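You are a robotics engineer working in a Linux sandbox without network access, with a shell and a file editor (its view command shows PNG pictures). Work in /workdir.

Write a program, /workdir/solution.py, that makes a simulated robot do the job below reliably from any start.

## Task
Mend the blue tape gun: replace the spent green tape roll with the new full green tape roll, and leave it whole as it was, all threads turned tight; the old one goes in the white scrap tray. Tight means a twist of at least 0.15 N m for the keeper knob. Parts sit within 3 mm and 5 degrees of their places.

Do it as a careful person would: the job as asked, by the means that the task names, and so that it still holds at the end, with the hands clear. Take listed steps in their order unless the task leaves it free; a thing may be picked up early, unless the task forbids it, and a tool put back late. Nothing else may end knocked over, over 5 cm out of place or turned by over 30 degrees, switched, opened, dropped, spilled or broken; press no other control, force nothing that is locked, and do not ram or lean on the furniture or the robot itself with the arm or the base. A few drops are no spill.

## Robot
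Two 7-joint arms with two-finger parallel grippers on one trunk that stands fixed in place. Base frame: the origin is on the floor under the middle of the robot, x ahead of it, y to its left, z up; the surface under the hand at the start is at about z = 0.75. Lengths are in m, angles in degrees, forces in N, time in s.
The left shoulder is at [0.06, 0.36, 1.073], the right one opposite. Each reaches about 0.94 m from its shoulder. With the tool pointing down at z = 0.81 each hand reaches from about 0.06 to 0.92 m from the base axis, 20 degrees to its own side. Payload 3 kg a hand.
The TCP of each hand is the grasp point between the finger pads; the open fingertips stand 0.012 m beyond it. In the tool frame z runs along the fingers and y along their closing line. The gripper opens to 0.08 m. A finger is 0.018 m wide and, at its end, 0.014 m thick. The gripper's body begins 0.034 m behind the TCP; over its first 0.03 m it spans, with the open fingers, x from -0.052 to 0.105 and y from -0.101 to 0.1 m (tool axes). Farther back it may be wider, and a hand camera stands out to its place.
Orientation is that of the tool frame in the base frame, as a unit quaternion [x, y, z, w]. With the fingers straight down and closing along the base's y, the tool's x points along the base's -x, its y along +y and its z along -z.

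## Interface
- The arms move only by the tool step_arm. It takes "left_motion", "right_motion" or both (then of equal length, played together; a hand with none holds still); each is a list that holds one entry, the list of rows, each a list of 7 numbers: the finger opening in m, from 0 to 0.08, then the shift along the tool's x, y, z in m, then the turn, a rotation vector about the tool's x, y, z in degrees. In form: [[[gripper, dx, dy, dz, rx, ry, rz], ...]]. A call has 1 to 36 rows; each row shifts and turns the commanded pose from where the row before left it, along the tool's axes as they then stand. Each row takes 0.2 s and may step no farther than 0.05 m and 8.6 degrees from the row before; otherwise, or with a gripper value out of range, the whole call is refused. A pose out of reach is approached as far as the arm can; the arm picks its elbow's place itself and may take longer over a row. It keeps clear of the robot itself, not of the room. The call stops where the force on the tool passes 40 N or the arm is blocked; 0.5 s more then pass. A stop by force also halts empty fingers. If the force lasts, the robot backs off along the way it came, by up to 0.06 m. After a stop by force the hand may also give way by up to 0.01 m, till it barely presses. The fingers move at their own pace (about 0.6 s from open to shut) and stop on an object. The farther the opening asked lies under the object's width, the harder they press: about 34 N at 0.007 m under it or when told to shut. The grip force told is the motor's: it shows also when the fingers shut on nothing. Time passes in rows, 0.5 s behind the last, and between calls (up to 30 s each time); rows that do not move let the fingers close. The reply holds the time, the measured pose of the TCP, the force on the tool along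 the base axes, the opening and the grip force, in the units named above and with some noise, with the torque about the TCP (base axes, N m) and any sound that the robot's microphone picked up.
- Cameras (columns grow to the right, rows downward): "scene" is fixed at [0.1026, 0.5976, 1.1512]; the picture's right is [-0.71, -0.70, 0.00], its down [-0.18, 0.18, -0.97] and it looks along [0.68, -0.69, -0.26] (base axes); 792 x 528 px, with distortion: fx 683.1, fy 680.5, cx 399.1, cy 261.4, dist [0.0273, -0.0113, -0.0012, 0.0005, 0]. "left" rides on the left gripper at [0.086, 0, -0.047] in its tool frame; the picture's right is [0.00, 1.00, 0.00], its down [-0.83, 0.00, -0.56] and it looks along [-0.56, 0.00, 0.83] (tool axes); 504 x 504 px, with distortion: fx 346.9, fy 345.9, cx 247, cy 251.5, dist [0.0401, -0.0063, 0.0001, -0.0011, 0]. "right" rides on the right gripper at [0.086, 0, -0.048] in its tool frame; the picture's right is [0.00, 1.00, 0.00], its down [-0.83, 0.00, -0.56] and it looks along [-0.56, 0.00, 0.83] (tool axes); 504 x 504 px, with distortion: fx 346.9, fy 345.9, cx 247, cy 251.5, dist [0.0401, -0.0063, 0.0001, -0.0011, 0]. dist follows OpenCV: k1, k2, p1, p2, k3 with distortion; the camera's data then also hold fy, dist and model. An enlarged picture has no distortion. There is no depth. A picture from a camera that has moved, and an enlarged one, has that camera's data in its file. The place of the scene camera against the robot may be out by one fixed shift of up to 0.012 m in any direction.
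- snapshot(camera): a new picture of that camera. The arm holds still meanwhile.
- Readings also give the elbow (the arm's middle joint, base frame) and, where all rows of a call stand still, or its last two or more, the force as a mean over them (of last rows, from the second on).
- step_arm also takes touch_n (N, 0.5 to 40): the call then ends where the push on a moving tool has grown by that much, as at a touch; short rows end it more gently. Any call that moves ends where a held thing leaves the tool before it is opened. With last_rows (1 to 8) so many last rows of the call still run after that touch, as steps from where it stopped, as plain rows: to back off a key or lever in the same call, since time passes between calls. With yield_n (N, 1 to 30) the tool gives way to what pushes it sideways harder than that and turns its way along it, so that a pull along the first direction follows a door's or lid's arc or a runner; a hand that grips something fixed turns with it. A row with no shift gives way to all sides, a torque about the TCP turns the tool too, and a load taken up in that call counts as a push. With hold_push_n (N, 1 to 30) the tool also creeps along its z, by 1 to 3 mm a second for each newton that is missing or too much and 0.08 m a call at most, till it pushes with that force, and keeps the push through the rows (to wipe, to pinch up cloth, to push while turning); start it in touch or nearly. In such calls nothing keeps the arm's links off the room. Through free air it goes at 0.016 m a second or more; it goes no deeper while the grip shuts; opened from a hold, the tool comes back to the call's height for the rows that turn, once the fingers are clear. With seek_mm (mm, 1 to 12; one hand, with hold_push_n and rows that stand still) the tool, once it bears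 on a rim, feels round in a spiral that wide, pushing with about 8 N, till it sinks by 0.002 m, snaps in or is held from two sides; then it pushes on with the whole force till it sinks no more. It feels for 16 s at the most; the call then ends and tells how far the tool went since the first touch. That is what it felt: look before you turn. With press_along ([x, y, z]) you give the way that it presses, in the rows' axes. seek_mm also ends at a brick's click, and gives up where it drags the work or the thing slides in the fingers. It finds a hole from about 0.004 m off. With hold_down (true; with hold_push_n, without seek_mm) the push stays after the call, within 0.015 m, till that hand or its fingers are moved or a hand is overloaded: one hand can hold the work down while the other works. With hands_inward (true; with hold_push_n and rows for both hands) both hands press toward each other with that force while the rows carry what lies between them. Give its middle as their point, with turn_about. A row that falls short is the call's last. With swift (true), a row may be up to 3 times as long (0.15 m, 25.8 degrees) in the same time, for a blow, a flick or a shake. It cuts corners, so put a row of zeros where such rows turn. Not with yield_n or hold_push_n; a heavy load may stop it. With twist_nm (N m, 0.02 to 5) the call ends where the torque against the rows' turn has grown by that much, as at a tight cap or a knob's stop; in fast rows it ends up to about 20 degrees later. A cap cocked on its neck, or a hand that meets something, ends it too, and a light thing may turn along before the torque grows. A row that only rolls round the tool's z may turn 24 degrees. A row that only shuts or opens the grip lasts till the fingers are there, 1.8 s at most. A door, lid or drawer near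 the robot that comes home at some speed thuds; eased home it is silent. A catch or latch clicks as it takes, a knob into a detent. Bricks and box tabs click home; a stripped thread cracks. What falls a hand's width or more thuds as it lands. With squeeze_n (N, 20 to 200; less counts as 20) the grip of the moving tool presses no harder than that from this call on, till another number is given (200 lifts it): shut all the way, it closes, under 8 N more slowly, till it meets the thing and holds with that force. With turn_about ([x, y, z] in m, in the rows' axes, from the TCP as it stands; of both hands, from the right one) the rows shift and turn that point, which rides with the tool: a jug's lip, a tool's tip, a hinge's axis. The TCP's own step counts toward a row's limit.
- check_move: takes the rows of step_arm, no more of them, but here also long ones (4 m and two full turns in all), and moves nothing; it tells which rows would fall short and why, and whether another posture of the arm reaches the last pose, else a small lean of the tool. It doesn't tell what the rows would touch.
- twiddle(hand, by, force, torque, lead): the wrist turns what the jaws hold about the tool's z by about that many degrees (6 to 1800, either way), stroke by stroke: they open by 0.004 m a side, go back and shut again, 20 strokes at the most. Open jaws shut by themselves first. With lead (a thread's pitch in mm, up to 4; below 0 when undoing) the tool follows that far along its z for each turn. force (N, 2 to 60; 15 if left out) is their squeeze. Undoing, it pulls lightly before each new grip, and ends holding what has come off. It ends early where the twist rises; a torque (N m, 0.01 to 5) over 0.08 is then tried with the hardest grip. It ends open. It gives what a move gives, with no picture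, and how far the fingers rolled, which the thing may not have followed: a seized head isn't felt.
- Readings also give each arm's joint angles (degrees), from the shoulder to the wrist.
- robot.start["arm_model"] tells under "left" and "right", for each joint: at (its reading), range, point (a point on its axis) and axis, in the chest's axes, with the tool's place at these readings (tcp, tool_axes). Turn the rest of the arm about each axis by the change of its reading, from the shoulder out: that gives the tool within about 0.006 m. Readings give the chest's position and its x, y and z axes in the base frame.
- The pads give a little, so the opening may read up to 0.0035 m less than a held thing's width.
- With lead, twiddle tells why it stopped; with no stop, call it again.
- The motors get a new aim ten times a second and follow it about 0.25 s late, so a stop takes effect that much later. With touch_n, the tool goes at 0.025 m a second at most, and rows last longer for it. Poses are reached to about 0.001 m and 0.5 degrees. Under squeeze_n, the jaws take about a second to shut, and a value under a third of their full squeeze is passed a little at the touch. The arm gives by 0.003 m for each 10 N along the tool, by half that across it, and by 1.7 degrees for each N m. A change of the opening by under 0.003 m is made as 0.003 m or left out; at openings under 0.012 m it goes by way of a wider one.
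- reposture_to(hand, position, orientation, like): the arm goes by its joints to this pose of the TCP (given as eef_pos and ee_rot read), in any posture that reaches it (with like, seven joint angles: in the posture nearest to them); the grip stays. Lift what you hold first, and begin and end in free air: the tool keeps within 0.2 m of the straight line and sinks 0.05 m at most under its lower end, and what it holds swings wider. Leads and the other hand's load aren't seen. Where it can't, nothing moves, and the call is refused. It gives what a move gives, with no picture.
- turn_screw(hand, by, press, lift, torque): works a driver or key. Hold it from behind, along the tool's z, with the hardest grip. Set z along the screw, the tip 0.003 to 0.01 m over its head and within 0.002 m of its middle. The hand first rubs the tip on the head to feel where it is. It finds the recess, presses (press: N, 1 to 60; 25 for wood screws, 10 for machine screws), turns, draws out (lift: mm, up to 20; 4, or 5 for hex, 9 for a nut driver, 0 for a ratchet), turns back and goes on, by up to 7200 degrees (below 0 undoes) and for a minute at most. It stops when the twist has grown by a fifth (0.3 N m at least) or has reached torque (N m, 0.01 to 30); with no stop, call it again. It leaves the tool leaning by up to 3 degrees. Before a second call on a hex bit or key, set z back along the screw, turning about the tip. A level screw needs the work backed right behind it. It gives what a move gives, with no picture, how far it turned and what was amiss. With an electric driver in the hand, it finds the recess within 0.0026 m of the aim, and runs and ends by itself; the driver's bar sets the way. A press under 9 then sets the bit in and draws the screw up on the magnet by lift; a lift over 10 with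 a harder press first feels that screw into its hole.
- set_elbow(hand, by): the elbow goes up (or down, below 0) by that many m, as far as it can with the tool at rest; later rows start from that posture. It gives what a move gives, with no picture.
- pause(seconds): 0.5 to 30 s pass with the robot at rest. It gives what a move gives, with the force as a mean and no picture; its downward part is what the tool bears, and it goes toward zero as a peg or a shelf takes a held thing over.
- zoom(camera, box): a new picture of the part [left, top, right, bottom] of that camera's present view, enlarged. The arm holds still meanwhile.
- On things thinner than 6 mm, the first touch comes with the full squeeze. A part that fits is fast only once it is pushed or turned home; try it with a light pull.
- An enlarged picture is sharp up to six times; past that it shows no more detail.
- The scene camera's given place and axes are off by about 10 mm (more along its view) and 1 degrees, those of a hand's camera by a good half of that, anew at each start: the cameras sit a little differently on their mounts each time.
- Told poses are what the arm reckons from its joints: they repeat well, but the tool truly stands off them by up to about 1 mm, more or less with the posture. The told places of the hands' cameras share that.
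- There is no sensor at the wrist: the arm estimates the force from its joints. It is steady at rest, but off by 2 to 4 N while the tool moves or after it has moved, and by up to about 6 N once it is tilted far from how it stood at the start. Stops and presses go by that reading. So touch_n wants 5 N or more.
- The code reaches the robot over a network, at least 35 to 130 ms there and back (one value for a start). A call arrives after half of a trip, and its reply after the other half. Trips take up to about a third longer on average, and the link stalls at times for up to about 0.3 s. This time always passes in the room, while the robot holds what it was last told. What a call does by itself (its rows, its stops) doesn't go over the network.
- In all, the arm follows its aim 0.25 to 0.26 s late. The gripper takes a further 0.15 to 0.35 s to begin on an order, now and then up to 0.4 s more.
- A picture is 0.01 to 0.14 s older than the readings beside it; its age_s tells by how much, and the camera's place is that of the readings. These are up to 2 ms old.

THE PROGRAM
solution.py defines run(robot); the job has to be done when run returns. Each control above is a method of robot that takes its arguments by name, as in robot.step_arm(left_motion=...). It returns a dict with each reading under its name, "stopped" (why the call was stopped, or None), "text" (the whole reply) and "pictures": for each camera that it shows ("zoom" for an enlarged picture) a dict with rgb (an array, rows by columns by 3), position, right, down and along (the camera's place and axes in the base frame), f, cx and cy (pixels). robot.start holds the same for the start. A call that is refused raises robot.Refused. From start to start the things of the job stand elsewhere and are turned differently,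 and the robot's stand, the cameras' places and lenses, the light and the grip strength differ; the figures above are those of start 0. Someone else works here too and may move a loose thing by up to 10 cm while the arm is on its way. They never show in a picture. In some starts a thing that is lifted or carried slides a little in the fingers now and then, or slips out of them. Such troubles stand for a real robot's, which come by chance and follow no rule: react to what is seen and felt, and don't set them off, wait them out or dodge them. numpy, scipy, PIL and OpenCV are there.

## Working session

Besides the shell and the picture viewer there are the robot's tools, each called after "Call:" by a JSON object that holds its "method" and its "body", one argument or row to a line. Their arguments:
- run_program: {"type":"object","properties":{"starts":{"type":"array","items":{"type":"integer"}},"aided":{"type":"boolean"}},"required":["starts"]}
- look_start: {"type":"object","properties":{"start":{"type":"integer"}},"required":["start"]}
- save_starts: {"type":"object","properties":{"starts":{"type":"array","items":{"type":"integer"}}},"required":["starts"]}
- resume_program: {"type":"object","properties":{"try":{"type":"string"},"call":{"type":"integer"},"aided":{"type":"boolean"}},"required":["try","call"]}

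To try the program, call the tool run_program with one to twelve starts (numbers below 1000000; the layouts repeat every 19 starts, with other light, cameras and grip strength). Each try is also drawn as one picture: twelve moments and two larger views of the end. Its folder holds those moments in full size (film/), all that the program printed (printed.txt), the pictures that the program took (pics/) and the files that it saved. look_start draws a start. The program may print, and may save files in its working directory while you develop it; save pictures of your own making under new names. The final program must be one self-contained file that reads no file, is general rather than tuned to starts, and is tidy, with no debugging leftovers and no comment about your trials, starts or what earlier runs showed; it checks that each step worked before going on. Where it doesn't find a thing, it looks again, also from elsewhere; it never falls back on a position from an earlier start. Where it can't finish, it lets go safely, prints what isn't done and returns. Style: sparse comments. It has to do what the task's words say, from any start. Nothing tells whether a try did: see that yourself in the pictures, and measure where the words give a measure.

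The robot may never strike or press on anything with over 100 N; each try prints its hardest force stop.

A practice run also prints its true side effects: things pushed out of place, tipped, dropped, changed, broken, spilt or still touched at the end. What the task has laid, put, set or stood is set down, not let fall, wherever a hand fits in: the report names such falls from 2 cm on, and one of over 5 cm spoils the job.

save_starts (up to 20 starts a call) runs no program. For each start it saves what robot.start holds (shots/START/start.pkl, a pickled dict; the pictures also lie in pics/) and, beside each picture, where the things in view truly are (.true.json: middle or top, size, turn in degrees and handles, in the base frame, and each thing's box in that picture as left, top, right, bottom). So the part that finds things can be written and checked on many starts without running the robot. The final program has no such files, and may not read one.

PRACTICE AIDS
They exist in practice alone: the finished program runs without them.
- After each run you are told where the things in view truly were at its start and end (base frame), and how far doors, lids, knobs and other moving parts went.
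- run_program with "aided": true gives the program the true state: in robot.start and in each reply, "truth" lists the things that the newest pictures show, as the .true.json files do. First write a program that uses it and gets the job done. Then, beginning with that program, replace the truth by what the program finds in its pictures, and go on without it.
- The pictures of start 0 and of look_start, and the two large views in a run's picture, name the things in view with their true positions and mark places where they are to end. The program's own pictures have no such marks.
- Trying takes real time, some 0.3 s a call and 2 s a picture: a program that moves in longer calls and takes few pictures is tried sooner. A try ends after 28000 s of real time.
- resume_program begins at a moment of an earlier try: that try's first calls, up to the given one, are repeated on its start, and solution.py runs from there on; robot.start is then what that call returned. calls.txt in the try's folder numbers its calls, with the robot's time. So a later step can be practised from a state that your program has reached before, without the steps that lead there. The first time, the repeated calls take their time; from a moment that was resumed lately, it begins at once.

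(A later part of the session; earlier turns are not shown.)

View /workdir/view/a.png

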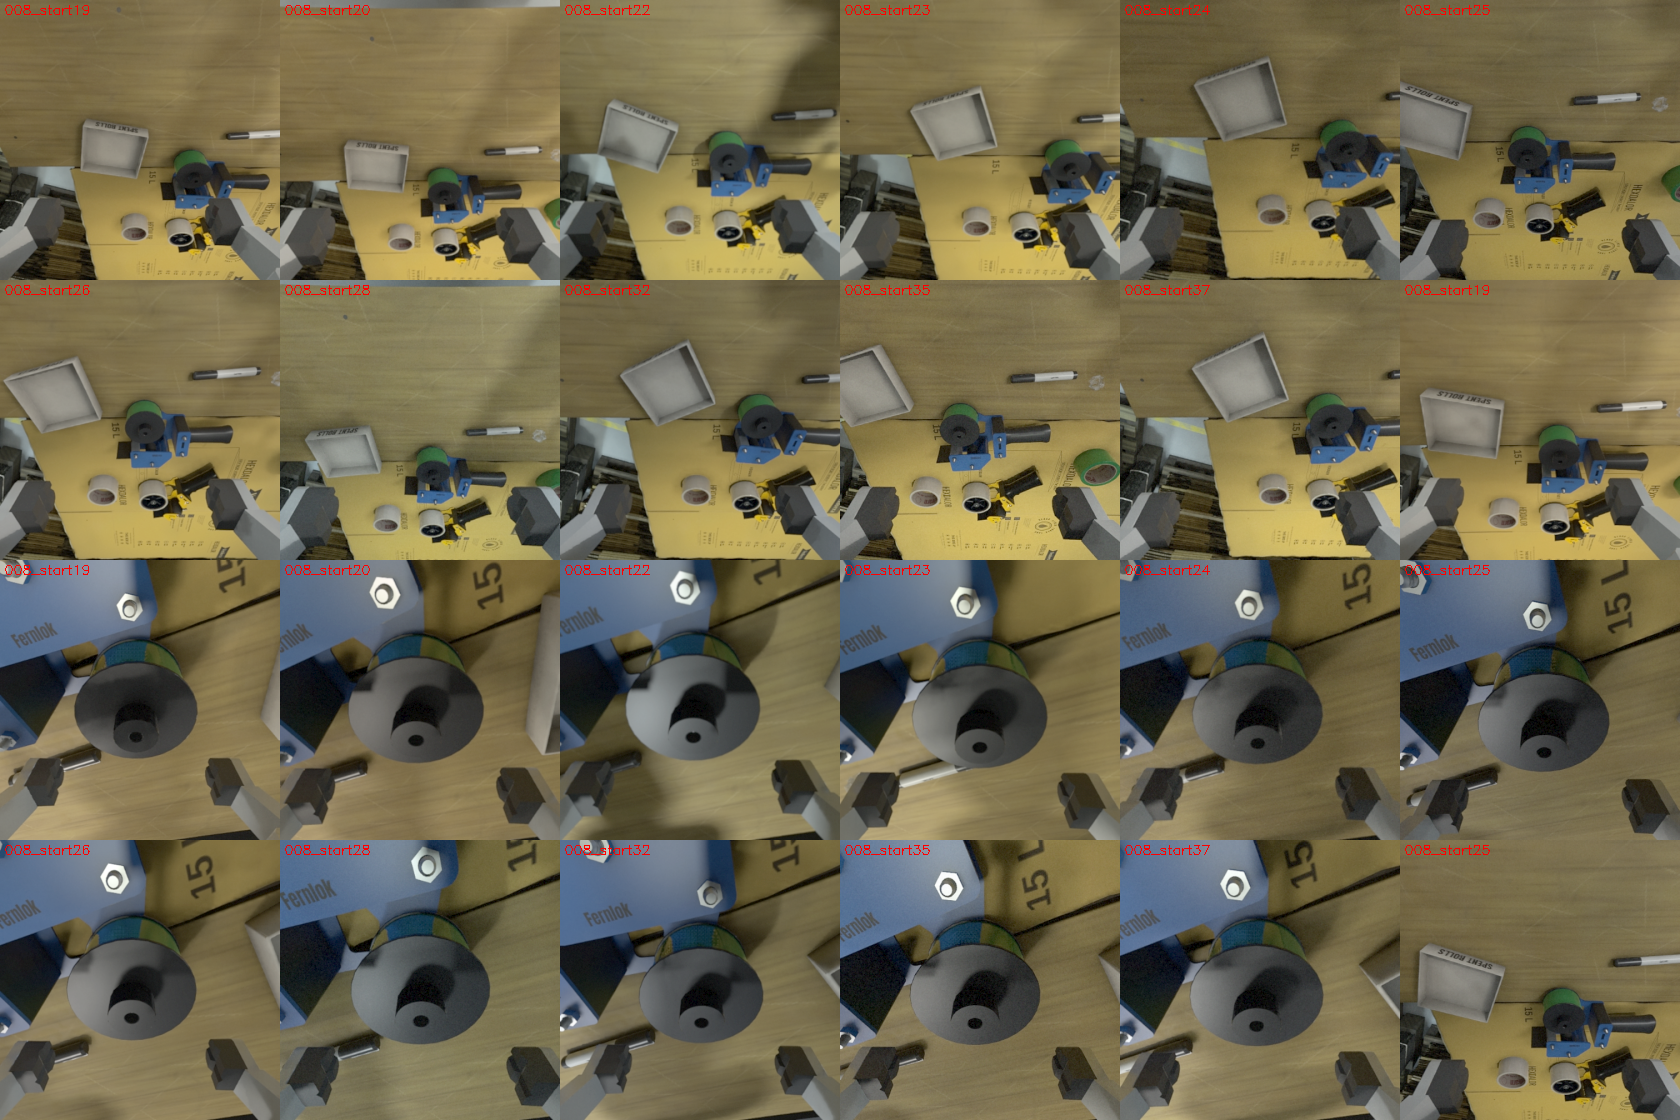

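```bash
cd /workdir && ls && ls runs && cat src/motion0.py && cat src/aided0.py && cat tools/lib.py && cat tools/mont.py && cat src/log0.py
```

```text
pics
runs
shots
solution.py
src
start0
tools
view
002_start2
003_start2
004_start2
005_start2
006_start1
006_start16
006_start9
007_start1
007_start16
007_start9
008_start19
008_start20
008_start22
008_start23
008_start24
008_start25
008_start26
008_start28
008_start32
008_start35
008_start36
008_start37
import numpy as np, cv2, json
from scipy.spatial.transform import Rotation as Rot

TABLE = 0.75
DOWN = Rot.from_quat([0, 1, 0, 0])
SHOULDER = {"left": np.array([0.06, 0.36]), "right": np.array([0.06, -0.36])}
UP = np.array([0.0, 0.0, 1.0])

def at(xy, z):
    return np.array([xy[0], xy[1], z], float)

def heading(deg):
    return np.array([np.cos(np.radians(deg)), np.sin(np.radians(deg))])

def bearing(v):
    return np.degrees(np.arctan2(v[1], v[0]))

def wrap(deg, about=0.0, period=360.0):
    return (deg - about + period / 2) % period - period / 2 + about

def attitude(yaw, lean):
    return Rot.from_rotvec(at(lean, 0), degrees=True) * Rot.from_euler("z", yaw, degrees=True) * DOWN

class Arm:
    def __init__(self, robot, side):
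        self.robot, self.side = robot, side
        self.note(robot.start)
        self.grip = self.gap
        self.sync()

    def note(self, reply):
        s = self.side
        self.reply = reply
        self.pos = np.array(reply[s + "_eef_pos"], float)
        self.rot = Rot.from_quat(reply[s + "_ee_rot"])
        self.force = np.array(reply.get(s + "_mean force", reply[s + "_contact_force"]), float)
        self.gap, self.squeeze = reply[s + "_finger_gap"], reply[s + "_finger_force"]
        self.joints = reply[s + "_joint angles"]
        return reply

    def sync(self):
        z = self.rot.apply(UP)
        axis = np.cross(-UP, z)
        lean = np.degrees(np.arctan2(np.linalg.norm(axis), -z[2])) * axis / max(np.linalg.norm(axis), 1e-9)
        level = Rot.from_rotvec(-lean, degrees=True) * self.rot
        j = self.joints
        rough = j[0] + j[2] - j[6] if self.side == "right" else j[6] - j[0] - j[2]
        self.aim, self.lean = self.pos.copy(), lean[:2]
        self.yaw = wrap(bearing(-level.apply([1, 0, 0])), rough)

    def play(self, rows, **options):
        for i in range(0, len(rows), 36):
            part = [[float(v) for v in row] for row in rows[i:i + 36]]
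            reply = self.note(self.robot.step_arm(**{self.side + "_motion": [part]}, **options))
            if reply["stopped"] or "out of reach" in reply["text"] or "hold_push_n" in options:
                print('   !!', reply['stopped'], [l for l in reply['text'].split('\n') if ':' not in l or not l.startswith(('left_','right_','chest','t:'))])
                self.sync()
                return False
        return True

    def move(self, pos=None, yaw=None, lean=None, grip=None, speed=0.24, rest=0, **options):
        pos = self.aim if pos is None else np.array(pos, float)
        yaw = self.yaw if yaw is None else yaw
        lean = self.lean if lean is None else np.array(lean, float)
        self.grip = self.grip if grip is None else grip
        turn = abs(yaw - self.yaw) + np.linalg.norm(lean - self.lean)
        n = max(np.linalg.norm(pos - self.aim) / (0.2 * speed), turn / 8.4)
        steps = np.ones(max(1, int(np.ceil(n))))
        if n > 2:
            steps = np.r_[1 / 3, 2 / 3, steps[1:], 2 / 3, 1 / 3]
        p0, r0, rows = self.aim, attitude(self.yaw, self.lean), []
        for s in np.cumsum(steps) / steps.sum():
            p = self.aim + s * (pos - self.aim)
            r = attitude(self.yaw + s * (yaw - self.yaw), self.lean + s * (lean - self.lean))
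            rows.append([self.grip, *r0.inv().apply(p - p0), *(r0.inv() * r).as_rotvec(degrees=True)])
            p0, r0 = p, r
        self.aim, self.yaw, self.lean = pos, yaw, lean
        ok = self.play(rows + [[self.grip, 0, 0, 0, 0, 0, 0]] * rest, **options)
        print(self.side[0], 'mv', np.round(pos,4), round(yaw), 'err', np.round((self.pos-pos)*1e3,1), 'rot', np.round((self.rot*attitude(yaw,lean).inv()).as_rotvec(degrees=True),1), 'F', self.force, self.gap, self.squeeze, 'j', np.round(self.joints).astype(int), self.reply['t'])
        return ok

    def jaws(self, grip, **options):
        self.grip = grip
        self.play([[grip, 0, 0, 0, 0, 0, 0]] * 3, **options)
        print(self.side[0], 'jaws', grip, self.pos, 'F', self.force, self.gap, self.squeeze, self.reply['t'])

    def reach_lean(self, xy):
        out = np.array(xy[:2]) - SHOULDER[self.side]
        far = np.linalg.norm(out)
        return np.clip((far - 0.775) / 0.0032, 0, 24) * np.array([out[1], -out[0]]) / far
TRUTH = {}
N = [0]
def grab(r):
    for t in r.get('truth') or []:
        if 'centre' in t: TRUTH[t['name']] = t
def shot(arm, tag):
    r = arm.robot.snapshot(camera=arm.side); grab(r)
    p = r['pictures'][arm.side]
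    N[0] += 1
    name = f'd{N[0]:03d}_{tag}'
    cv2.imwrite(name+'.png', p['rgb'][..., ::-1])
    json.dump({'cam': {k: (v.tolist() if hasattr(v,'tolist') else v) for k, v in p.items() if k != 'rgb'}, 'side': arm.side, 'pos': arm.pos.tolist(), 'rot': arm.rot.as_quat().tolist(), 'gap': arm.gap, 'truth': {k:v for k,v in TRUTH.items() if k in (KNOB,GUN,OLD,NEW,TRAY)}}, open(name+'.json','w'))
    print('  shot', name, ' | '.join(f"{n.split()[0]} {TRUTH[n]['centre']} {TRUTH[n].get('yaw')} {TRUTH[n].get('tilt')}" for n in (KNOB,GUN,OLD,NEW) if n in TRUTH))
KNOB, GUN, OLD, NEW, TRAY = 'keeper knob','blue tape gun','spent green tape roll','full green tape roll','white scrap tray'
def T(n): return np.array(TRUTH[n]['centre'][:2])
def twiddle(arm, **kw):
    r = arm.note(arm.robot.twiddle(hand=arm.side, **kw)); arm.sync()
    print('  twiddle', kw, arm.pos, round(arm.yaw), arm.lean.round(1), arm.force, arm.gap, arm.squeeze, r['t'], [l for l in r['text'].split('\n') if not l.startswith(('left_','right_','chest','t:'))])
    return r
def run(robot):
    grab(robot.start)
    L, R = Arm(robot,'left'), Arm(robot,'right')
    R.move([0.45,-0.24,1.10],0); shot(R,'survey')
    L.move([0.55,0.24,1.10],0); shot(L,'survey')
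    hub = T(KNOB)
    stage = hub + [-0.2, 0.07]
    c = T(NEW); out = c-SHOULDER['left']; out/=np.linalg.norm(out)
    yaw = bearing(out)-90
    g = c-0.044*out; lean = L.reach_lean(g)
    L.move(at(c-0.08*out,0.92),yaw,lean,grip=0.05); shot(L,'new_hi')
    c = T(NEW); g = c-0.044*out
    L.move(at(g,0.85)); shot(L,'new_lo')
    L.move(at(g,0.791),speed=0.1); L.jaws(0); shot(L,'new_held')
    L.move(at(g,0.83),speed=0.1); shot(L,'new_held')
    L.move(at(stage-0.044*out,0.83),lean=[0,0]); shot(L,'new_held')
    L.move(at(stage-0.044*out,0.80),speed=0.1)
    L.move(at(stage-0.044*out,0.78),touch_n=5); L.jaws(0.04)
    L.move(L.aim+[0,0,0.12]); shot(L,'new_set')
    a = TRUTH[GUN]['yaw']+90
    h = hub+0.048*heading(a)+0.165*heading(a+90)
    lean = L.reach_lean(h)
    L.move(at(h,0.95),a-90,lean,grip=0.08); shot(L,'gun_hi')
    hub=T(KNOB); a = TRUTH[GUN]['yaw']+90
    h = hub+0.048*heading(a)+0.165*heading(a+90)
    L.move(at(h,0.86),a-90); shot(L,'gun_lo')
    L.move(at(h,0.788),speed=0.1); L.jaws(0); shot(L,'gun_held')
    hub=T(KNOB)
    R.move(at(hub,0.97),0); shot(R,'knob')
    R.move(at(hub,0.97),150); shot(R,'knob')
    R.move(at(hub,0.865),150); shot(R,'knob')
    R.move(at(hub+[-0.03,-0.03],0.90),75); shot(R,'knob')
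    R.move(at(hub,0.865),0,grip=0.046); shot(R,'knob')
    R.move(at(hub,0.829),speed=0.1); shot(R,'knob')
    for i in range(5):
        r = twiddle(R, by=-1800, force=20, lead=-1.25)
        if R.squeeze>3: break
    shot(R,'knob_off')
    R.grip=0.0
    R.move(R.aim+[0,0,0.02],speed=0.05); shot(R,'knob_held')
    park = hub+[-0.14,-0.06]
    R.move(at(park,0.86),90,[0,0]); shot(R,'knob_held')
    R.move(at(park,0.775)); R.move(at(park,0.76),touch_n=5); R.jaws(0.05)
    R.move(at(park,0.88)); shot(R,'knob_set')
    c=T(OLD); g=c-0.040*heading(a)
    R.move(at(c+[0,0.02],0.90),a+90,grip=0.02); shot(R,'old_hi')
    R.move(at(g,0.85)); shot(R,'old_lo')
    R.move(at(g,0.805),speed=0.1); R.jaws(0); shot(R,'old_held')
    R.move(at(g,0.885),speed=0.05); shot(R,'old_held')
    t=T(TRAY)-0.040*heading(a)
    R.move(at(t,0.885)); shot(R,'old_held')
    R.move(at(t,0.803)); R.move(at(t,0.785),touch_n=5); R.jaws(0.02)
    R.move(at(t,0.95)); shot(R,'old_set')
    R.move(at(hub,0.88),grip=0.04); shot(R,'hub')
    c=T(NEW)
    R.move(at(c,0.90)); shot(R,'new_hi')
    g=T(NEW)-0.0443*heading(a)
    R.move(at(g,0.84)); shot(R,'new_lo')
    R.move(at(g,0.792),speed=0.1); R.jaws(0); shot(R,'new_held')
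    R.move(at(g,0.885)); shot(R,'new_held')
    off=T(NEW)-R.pos[:2]
    R.move(at(hub-off,0.885)); shot(R,'new_held')
    for z in (0.85,0.835,0.82,0.81,0.80):
        ok=R.move(at(hub-off,z),touch_n=12,rest=2)
        if not ok: break
    shot(R,'new_on')
    R.jaws(0.03); R.move(R.aim+[0,0,0.05]); 
    R.move(at(hub,0.88),grip=0.05); shot(R,'new_seated')
    R.move(at(T(KNOB),0.88)); shot(R,'park_hi')
    R.move(at(T(KNOB),0.81)); shot(R,'park_lo')
    R.move(at(T(KNOB),0.767),speed=0.1); R.jaws(0); shot(R,'knob_held')
    R.move(R.aim+[0,0,0.09]); shot(R,'knob_held')
    off=T(KNOB)-R.pos[:2]
    R.move(at(hub-off,0.857)); shot(R,'knob_held')
    R.move(at(hub-off,0.83),touch_n=5,rest=2); shot(R,'knob_on')
    for i in range(5):
        r = twiddle(R, by=1800, force=20, lead=1.25, torque=0.3)
        shot(R,'knob_turned')
        if r['stopped']: break
    R.grip=0.05
    R.move(R.aim+[0,0,0.1]); shot(R,'end')
    L.jaws(0.08); L.move(L.aim+[0,0,0.15]); shot(L,'end')
import numpy as np, cv2, pickle
from scipy.spatial.transform import Rotation as Rot, Slerp

DOWN = Rot.from_quat([0, 1, 0, 0])
def down(yaw=0.0, lean=0.0):
    return Rot.from_euler('z', yaw, degrees=True) * DOWN * Rot.from_euler('y', lean, degrees=True)

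class Bot:
    def __init__(s, robot):
        s.r = robot; s.last = robot.start
        s.grip = {h: robot.start[h+'_finger_gap'] for h in ('left','right')}
        s.truth = {}
        s.note(robot.start)
    def note(s, r):
        if 'left_eef_pos' in r or 'right_eef_pos' in r: s.last = {**s.last, **r}
        tr = r.get('truth')
        if tr:
            if isinstance(tr, dict): tr = tr.get('things', tr)
            for t in tr:
                if 'centre' in t: s.truth[t['name']] = t
        return r
    def pose(s, h):
        return np.array(s.last[h+'_eef_pos']), Rot.from_quat(s.last[h+'_ee_rot'])
    def rows(s, h, p, R=None, grip=None, step=0.04, turn=8.0):
        p0, R0 = s.pose(h)
        R = R0 if R is None else R
        p = np.array(p, float)
        if grip is not None: s.grip[h] = grip
        rv = (R0.inv()*R).as_rotvec()
        n = max(1, int(np.ceil(max(np.linalg.norm(p-p0)/step, np.degrees(np.linalg.norm(rv))/turn))))
        out = []
        for i in range(n):
            Ri = R0*Rot.from_rotvec(rv*i/n)
            out.append([s.grip[h], *Ri.inv().apply((p-p0)/n), *np.degrees(rv/n)])
        return [[float(v) for v in r] for r in out]
    def step(s, h, rows, **kw):
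        r = None
        for i in range(0, len(rows), 36):
            r = s.note(s.r.step_arm(**{h+'_motion': [rows[i:i+36]]}, **kw))
            if r['stopped']: print('stopped', r['stopped']); break
        return r
    def go(s, h, p, R=None, grip=None, step=0.04, turn=8.0, **kw):
        r = s.step(h, s.rows(h, p, R, grip, step, turn), **kw)
        print(h, 'go', np.round(p,4), '->', r[h+'_eef_pos'], 'F', r[h+'_contact_force'], 'gap', r[h+'_finger_gap'], r[h+'_finger_force'], 't', r['t'])
        return r
    def hand(s, h, g, n=4, **kw):
        s.grip[h] = g
        r = s.step(h, [[g,0,0,0,0,0,0]]*n, **kw)
        print(h, 'hand', g, r[h+'_eef_pos'], 'F', r[h+'_contact_force'], 'gap', r[h+'_finger_gap'], r[h+'_finger_force'], 't', r['t'])
        return r
    def snap(s, c):
        return s.note(s.r.snapshot(camera=c))['pictures'][c]
    def zoom(s, c, box):
        return s.note(s.r.zoom(camera=c, box=[int(v) for v in box]))['pictures']['zoom']
def project(pic, P):
    d = np.atleast_2d(P) - pic['position']
    x = d@pic['right']/(d@pic['along']); y = d@pic['down']/(d@pic['along'])
    k = pic.get('dist')
    if k is not None:
        r2 = x*x+y*y; g = 1+k[0]*r2+k[1]*r2*r2+k[4]*r2**3
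        x, y = x*g+2*k[2]*x*y+k[3]*(r2+2*x*x), y*g+k[2]*(r2+2*y*y)+2*k[3]*x*y
    return np.stack([pic['f']*x+pic['cx'], pic.get('fy',pic['f'])*y+pic['cy']], -1)
import sys, cv2, numpy as np
out, cols, size = sys.argv[1], int(sys.argv[2]), int(sys.argv[3])
ims=[]
for f in sys.argv[4:]:
    im=cv2.imread(f); h,w=im.shape[:2]
    im=cv2.resize(im,(size,int(size*h/w)),interpolation=cv2.INTER_AREA if size<w else cv2.INTER_CUBIC)
    im=(255*(im/255.)**0.6).astype(np.uint8)
    cv2.putText(im,'/'.join(f.split('/')[-3::2]),(4,14),0,0.45,(0,0,255),1)
    ims.append(im)
H=max(i.shape[0] for i in ims)
ims=[np.pad(i,((0,H-i.shape[0]),(0,0),(0,0))) for i in ims]
while len(ims)%cols: ims.append(np.zeros_like(ims[0]))
cv2.imwrite(out,np.vstack([np.hstack(ims[i:i+cols]) for i in range(0,len(ims),cols)]))
import builtins
def print(*a):
    with open('log.txt','a') as f: builtins.print(*a, file=f)
```

```bash
cd /workdir && cat src/data1.py && cat tools/ortho0.py && ls runs/007_start9 && ls runs/008_start19
```

```text
TRUTH = {}
N = [0]
def grab(r):
    for t in r.get('truth') or []:
        if 'centre' in t: TRUTH[t['name']] = t
def shot(arm, tag):
    r = arm.robot.snapshot(camera=arm.side); grab(r)
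    p = r['pictures'][arm.side]
    N[0] += 1
    name = f'd{N[0]:03d}_{tag}'
    cv2.imwrite(name+'.png', p['rgb'][..., ::-1])
    json.dump({'cam': {k: (v.tolist() if hasattr(v,'tolist') else v) for k, v in p.items() if k != 'rgb'}, 'side': arm.side, 'pos': arm.pos.tolist(), 'rot': arm.rot.as_quat().tolist(), 'gap': arm.gap, 'truth': {k:v for k,v in TRUTH.items() if k in (KNOB,GUN,OLD,NEW,TRAY)}}, open(name+'.json','w'))
    print('  shot', name, ' | '.join(f"{n.split()[0]} {TRUTH[n]['centre']} {TRUTH[n].get('yaw')} {TRUTH[n].get('tilt')}" for n in (KNOB,GUN,OLD,NEW) if n in TRUTH))
KNOB, GUN, OLD, NEW, TRAY = 'keeper knob','blue tape gun','spent green tape roll','full green tape roll','white scrap tray'
def T(n): return np.array(TRUTH[n]['centre'][:2])
def twiddle(arm, **kw):
    r = arm.note(arm.robot.twiddle(hand=arm.side, **kw)); arm.sync()
    print('  twiddle', kw, arm.pos, round(arm.yaw), arm.lean.round(1), arm.force, arm.gap, arm.squeeze, r['t'], [l for l in r['text'].split('\n') if not l.startswith(('left_','right_','chest','t:'))])
    return r

def watch(arm):
    grab(arm.reply)
    t=TRUTH[NEW]
    print('   rel', np.round(arm.rot.inv().apply(np.array(t['centre'])-arm.pos)*1e3,1), t['centre'], t['tilt'], arm.gap, arm.squeeze)
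def run(robot):
    grab(robot.start)
    L, R = Arm(robot,'left'), Arm(robot,'right')
    L.move([0.52,0.30,1.10],0); shot(L,'survey')
    R.move([0.45,-0.22,1.10],0); shot(R,'survey')
    hub=T(KNOB)
    R.move(at(T(TRAY)+[0.0,0],0.97),0); shot(R,'tray')
    R.move(at(hub+[0.0,0.06],0.98),0); shot(R,'gun')
    hub=T(KNOB)
    R.move(at(hub,0.865),0); shot(R,'knob')
    R.move(at(hub+[0.03,0.02],0.90),75); shot(R,'knob')
    R.move(at(hub,0.865),160); shot(R,'knob')
    R.move(at(hub,0.97),160); shot(R,'knob')
    R.move(at(hub+[-0.2,-0.05],1.05),0); shot(R,'free')
    R.move([0.4,-0.5,1.0],0)
    stage = hub + [-0.21, 0.1]
    c = T(NEW); out = c-SHOULDER['left']; out/=np.linalg.norm(out)
    yaw = bearing(out)-90
    g = c-0.044*out; lean = L.reach_lean(g)
    L.move(at(g,0.93),yaw,lean,grip=0.05); shot(L,'new_hi')
    c = T(NEW); g = c-0.044*out
    L.move(at(g,0.85),lean=L.reach_lean(g)); shot(L,'new_lo')
    c = T(NEW); g = c-0.044*out
    L.move(at(g,0.788),speed=0.1); L.jaws(0); watch(L)
    L.move(at(g,0.845),speed=0.1); shot(L,'new_held'); watch(L)
    mid=np.array([stage[0]-0.044,g[1]])
    for p in ((g+mid)/2,mid,stage-0.044*out):
        L.move(at(p,0.845),lean=[0,0]); watch(L)
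    shot(L,'new_held'); watch(L)
    L.move(at(stage-0.044*out,0.80),speed=0.1)
    L.move(at(stage-0.044*out,0.775),touch_n=5); watch(L); L.jaws(0.04)
    L.move(L.aim+[0,0,0.12]); shot(L,'new_set')
    L.move([0.45,0.35,0.98])
    c=T(NEW)
    R.move(at(c,0.90),90,grip=0.04); shot(R,'new_hi')
    g=T(NEW)-[0.0443,0]
    R.move(at(g,0.85)); shot(R,'new_lo')
    g=T(NEW)-[0.0443,0]
    R.move(at(g,0.788),speed=0.1); R.jaws(0); watch(R)
    R.move(at(g,0.88),speed=0.1); shot(R,'new_held'); watch(R)
    for d in ([0.1,0],[0,0],[0.05,-0.05],[0,0]):
        R.move(at(g+d,0.88)); watch(R)
    shot(R,'new_held')
    R.move(at(g,0.80),speed=0.1)
    R.move(at(g,0.775),touch_n=5); watch(R); R.jaws(0.04)
    R.move(R.aim+[0,0,0.12]); R.move([0.4,-0.5,1.0])
    hub=T(KNOB); a = TRUTH[GUN]['yaw']+90
    h = hub+0.048*heading(a)+0.175*heading(a+90)
    lean = L.reach_lean(h)
    L.move(at(h,0.92),a-90,lean,grip=0.08); shot(L,'gun_hi')
    hub=T(KNOB); a = TRUTH[GUN]['yaw']+90
    h = hub+0.048*heading(a)+0.175*heading(a+90)
    L.move(at(h,0.788),a-90,speed=0.1); L.jaws(0,squeeze_n=20); grab(L.reply); print(TRUTH[KNOB],TRUTH[GUN])
    L.jaws(L.gap+0.003); robot.pause(seconds=3); shot(L,'gun_held')
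    L.jaws(0.08); L.move(L.aim+[0,0,0.15])
import sys; sys.path.insert(0,'tools')
from lib import *
import json
def truth(s):
    th={}
    for c in ('scene','left','right'):
        for t in json.load(open(f'shots/{s}/pics/000_{c}.true.json'))['things']:
            if 'centre' in t: th.setdefault(t['name'],t)
    return th
out=[]
for z in (0.787,0.822):
  row=[]
  for s,c in ((3,'scene'),(12,'right'),(2,'left')):
    d=pickle.load(open(f'shots/{s}/start.pkl','rb')); th=truth(s)
    k=np.array(th['keeper knob']['centre']); a=np.radians(th['blue tape gun']['yaw']+90)
    u,v=np.meshgrid(np.arange(-0.09,0.23,0.0005),np.arange(-0.06,0.14,0.0005))
    P=np.stack([k[0]+v*np.cos(a)-u*np.sin(a),k[1]+v*np.sin(a)+u*np.cos(a),np.full_like(u,z)],-1)
    pic=d['pictures'][c]
    m=project(pic,P.reshape(-1,3)).reshape(*u.shape,2).astype(np.float32)
    im=cv2.remap(pic['rgb'],m[...,0],m[...,1],cv2.INTER_CUBIC)
    im=(255*(im/255.)**0.55).astype(np.uint8)
    for g in np.arange(-0.08,0.23,0.02):
        x=int(round((g+0.09)/0.0005)); cv2.line(im,(x,0),(x,400),(255,255,255) if abs(g)>1e-6 else (255,0,0),1); cv2.putText(im,str(int(round(g*1000))),(x+1,10),0,0.35,(255,0,0))
    for g in np.arange(-0.04,0.14,0.02):
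        y=int(round((g+0.06)/0.0005)); cv2.line(im,(0,y),(640,y),(255,255,255) if abs(g)>1e-6 else (255,0,0),1); cv2.putText(im,str(int(round(g*1000))),(0,y-1),0,0.35,(255,0,0))
    row.append(im)
  out.append(np.vstack(row))
cv2.imwrite('view/a.png',np.hstack(out)[...,::-1])
calls.txt
d001_survey.json
d001_survey.png
d002_survey.json
d002_survey.png
d003_new_hi.json
d003_new_hi.png
d004_new_lo.json
d004_new_lo.png
d005_new_held.json
d005_new_held.png
d006_new_held.json
d006_new_held.png
d007_new_held.json
d007_new_held.png
d008_new_set.json
d008_new_set.png
d009_gun_hi.json
d009_gun_hi.png
d010_gun_lo.json
d010_gun_lo.png
d011_gun_held.json
d011_gun_held.png
d012_knob.json
d012_knob.png
d013_knob.json
d013_knob.png
d014_knob.json
d014_knob.png
d015_knob.json
d015_knob.png
d016_knob.json
d016_knob.png
d017_knob.json
d017_knob.png
d018_knob_off.json
d018_knob_off.png
d019_knob_held.json
d019_knob_held.png
d020_knob_held.json
d020_knob_held.png
d021_knob_set.json
d021_knob_set.png
d022_old_hi.json
d022_old_hi.png
d023_old_lo.json
d023_old_lo.png
d024_old_held.json
d024_old_held.png
d025_old_held.json
d025_old_held.png
d026_old_held.json
d026_old_held.png
d027_old_set.json
d027_old_set.png
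d028_hub.json
d028_hub.png
d029_new_hi.json
d029_new_hi.png
d030_new_lo.json
d030_new_lo.png
d031_new_held.json
d031_new_held.png
d032_new_held.json
d032_new_held.png
d033_new_held.json
d033_new_held.png
d034_new_on.json
d034_new_on.png
d035_new_seated.json
d035_new_seated.png
d036_park_hi.json
d036_park_hi.png
d037_park_lo.json
d037_park_lo.png
d038_knob_held.json
d038_knob_held.png
d039_knob_held.json
d039_knob_held.png
d040_knob_held.json
d040_knob_held.png
d041_knob_on.json
d041_knob_on.png
d042_knob_turned.json
d042_knob_turned.png
d043_knob_turned.json
d043_knob_turned.png
d044_knob_turned.json
d044_knob_turned.png
d045_end.json
d045_end.png
d046_end.json
d046_end.png
film
film.png
log.txt
pics
printed.txt
solution.py
calls.txt
d001_survey.json
d001_survey.png
d002_survey.json
d002_survey.png
d003_tray.json
d003_tray.png
d004_gun.json
d004_gun.png
d005_knob.json
d005_knob.png
d006_knob.json
d006_knob.png
d007_knob.json
d007_knob.png
d008_knob.json
d008_knob.png
d009_free.json
d009_free.png
d010_new_hi.json
d010_new_hi.png
d011_new_lo.json
d011_new_lo.png
d012_new_held.json
d012_new_held.png
d013_new_held.json
d013_new_held.png
d014_new_set.json
d014_new_set.png
d015_new_hi.json
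d015_new_hi.png
d016_new_lo.json
d016_new_lo.png
d017_new_held.json
d017_new_held.png
d018_new_held.json
d018_new_held.png
d019_gun_hi.json
d019_gun_hi.png
d020_gun_held.json
d020_gun_held.png
film
film.png
log.txt
pics
printed.txt
solution.py
```

```bash
cd /workdir && d=runs/007_start9 && python tools/mont.py view/a.png 4 400 $d/d001*.png $d/d002*.png $d/d003*.png $d/d004*.png $d/d005*.png $d/d009*.png $d/d012*.png $d/d013*.png $d/d014*.png $d/d015*.png $d/d016*.png $d/d019*.png && python tools/mont.py view/b.png 4 400 $d/d021*.png $d/d022*.png $d/d023*.png $d/d025*.png $d/d027*.png $d/d028*.png $d/d029*.png $d/d030*.png $d/d032*.png $d/d033*.png $d/d034*.png $d/d035*.png $d/d037*.png $d/d040*.png $d/d041*.png $d/d045*.png
```

```text
(no output)
```

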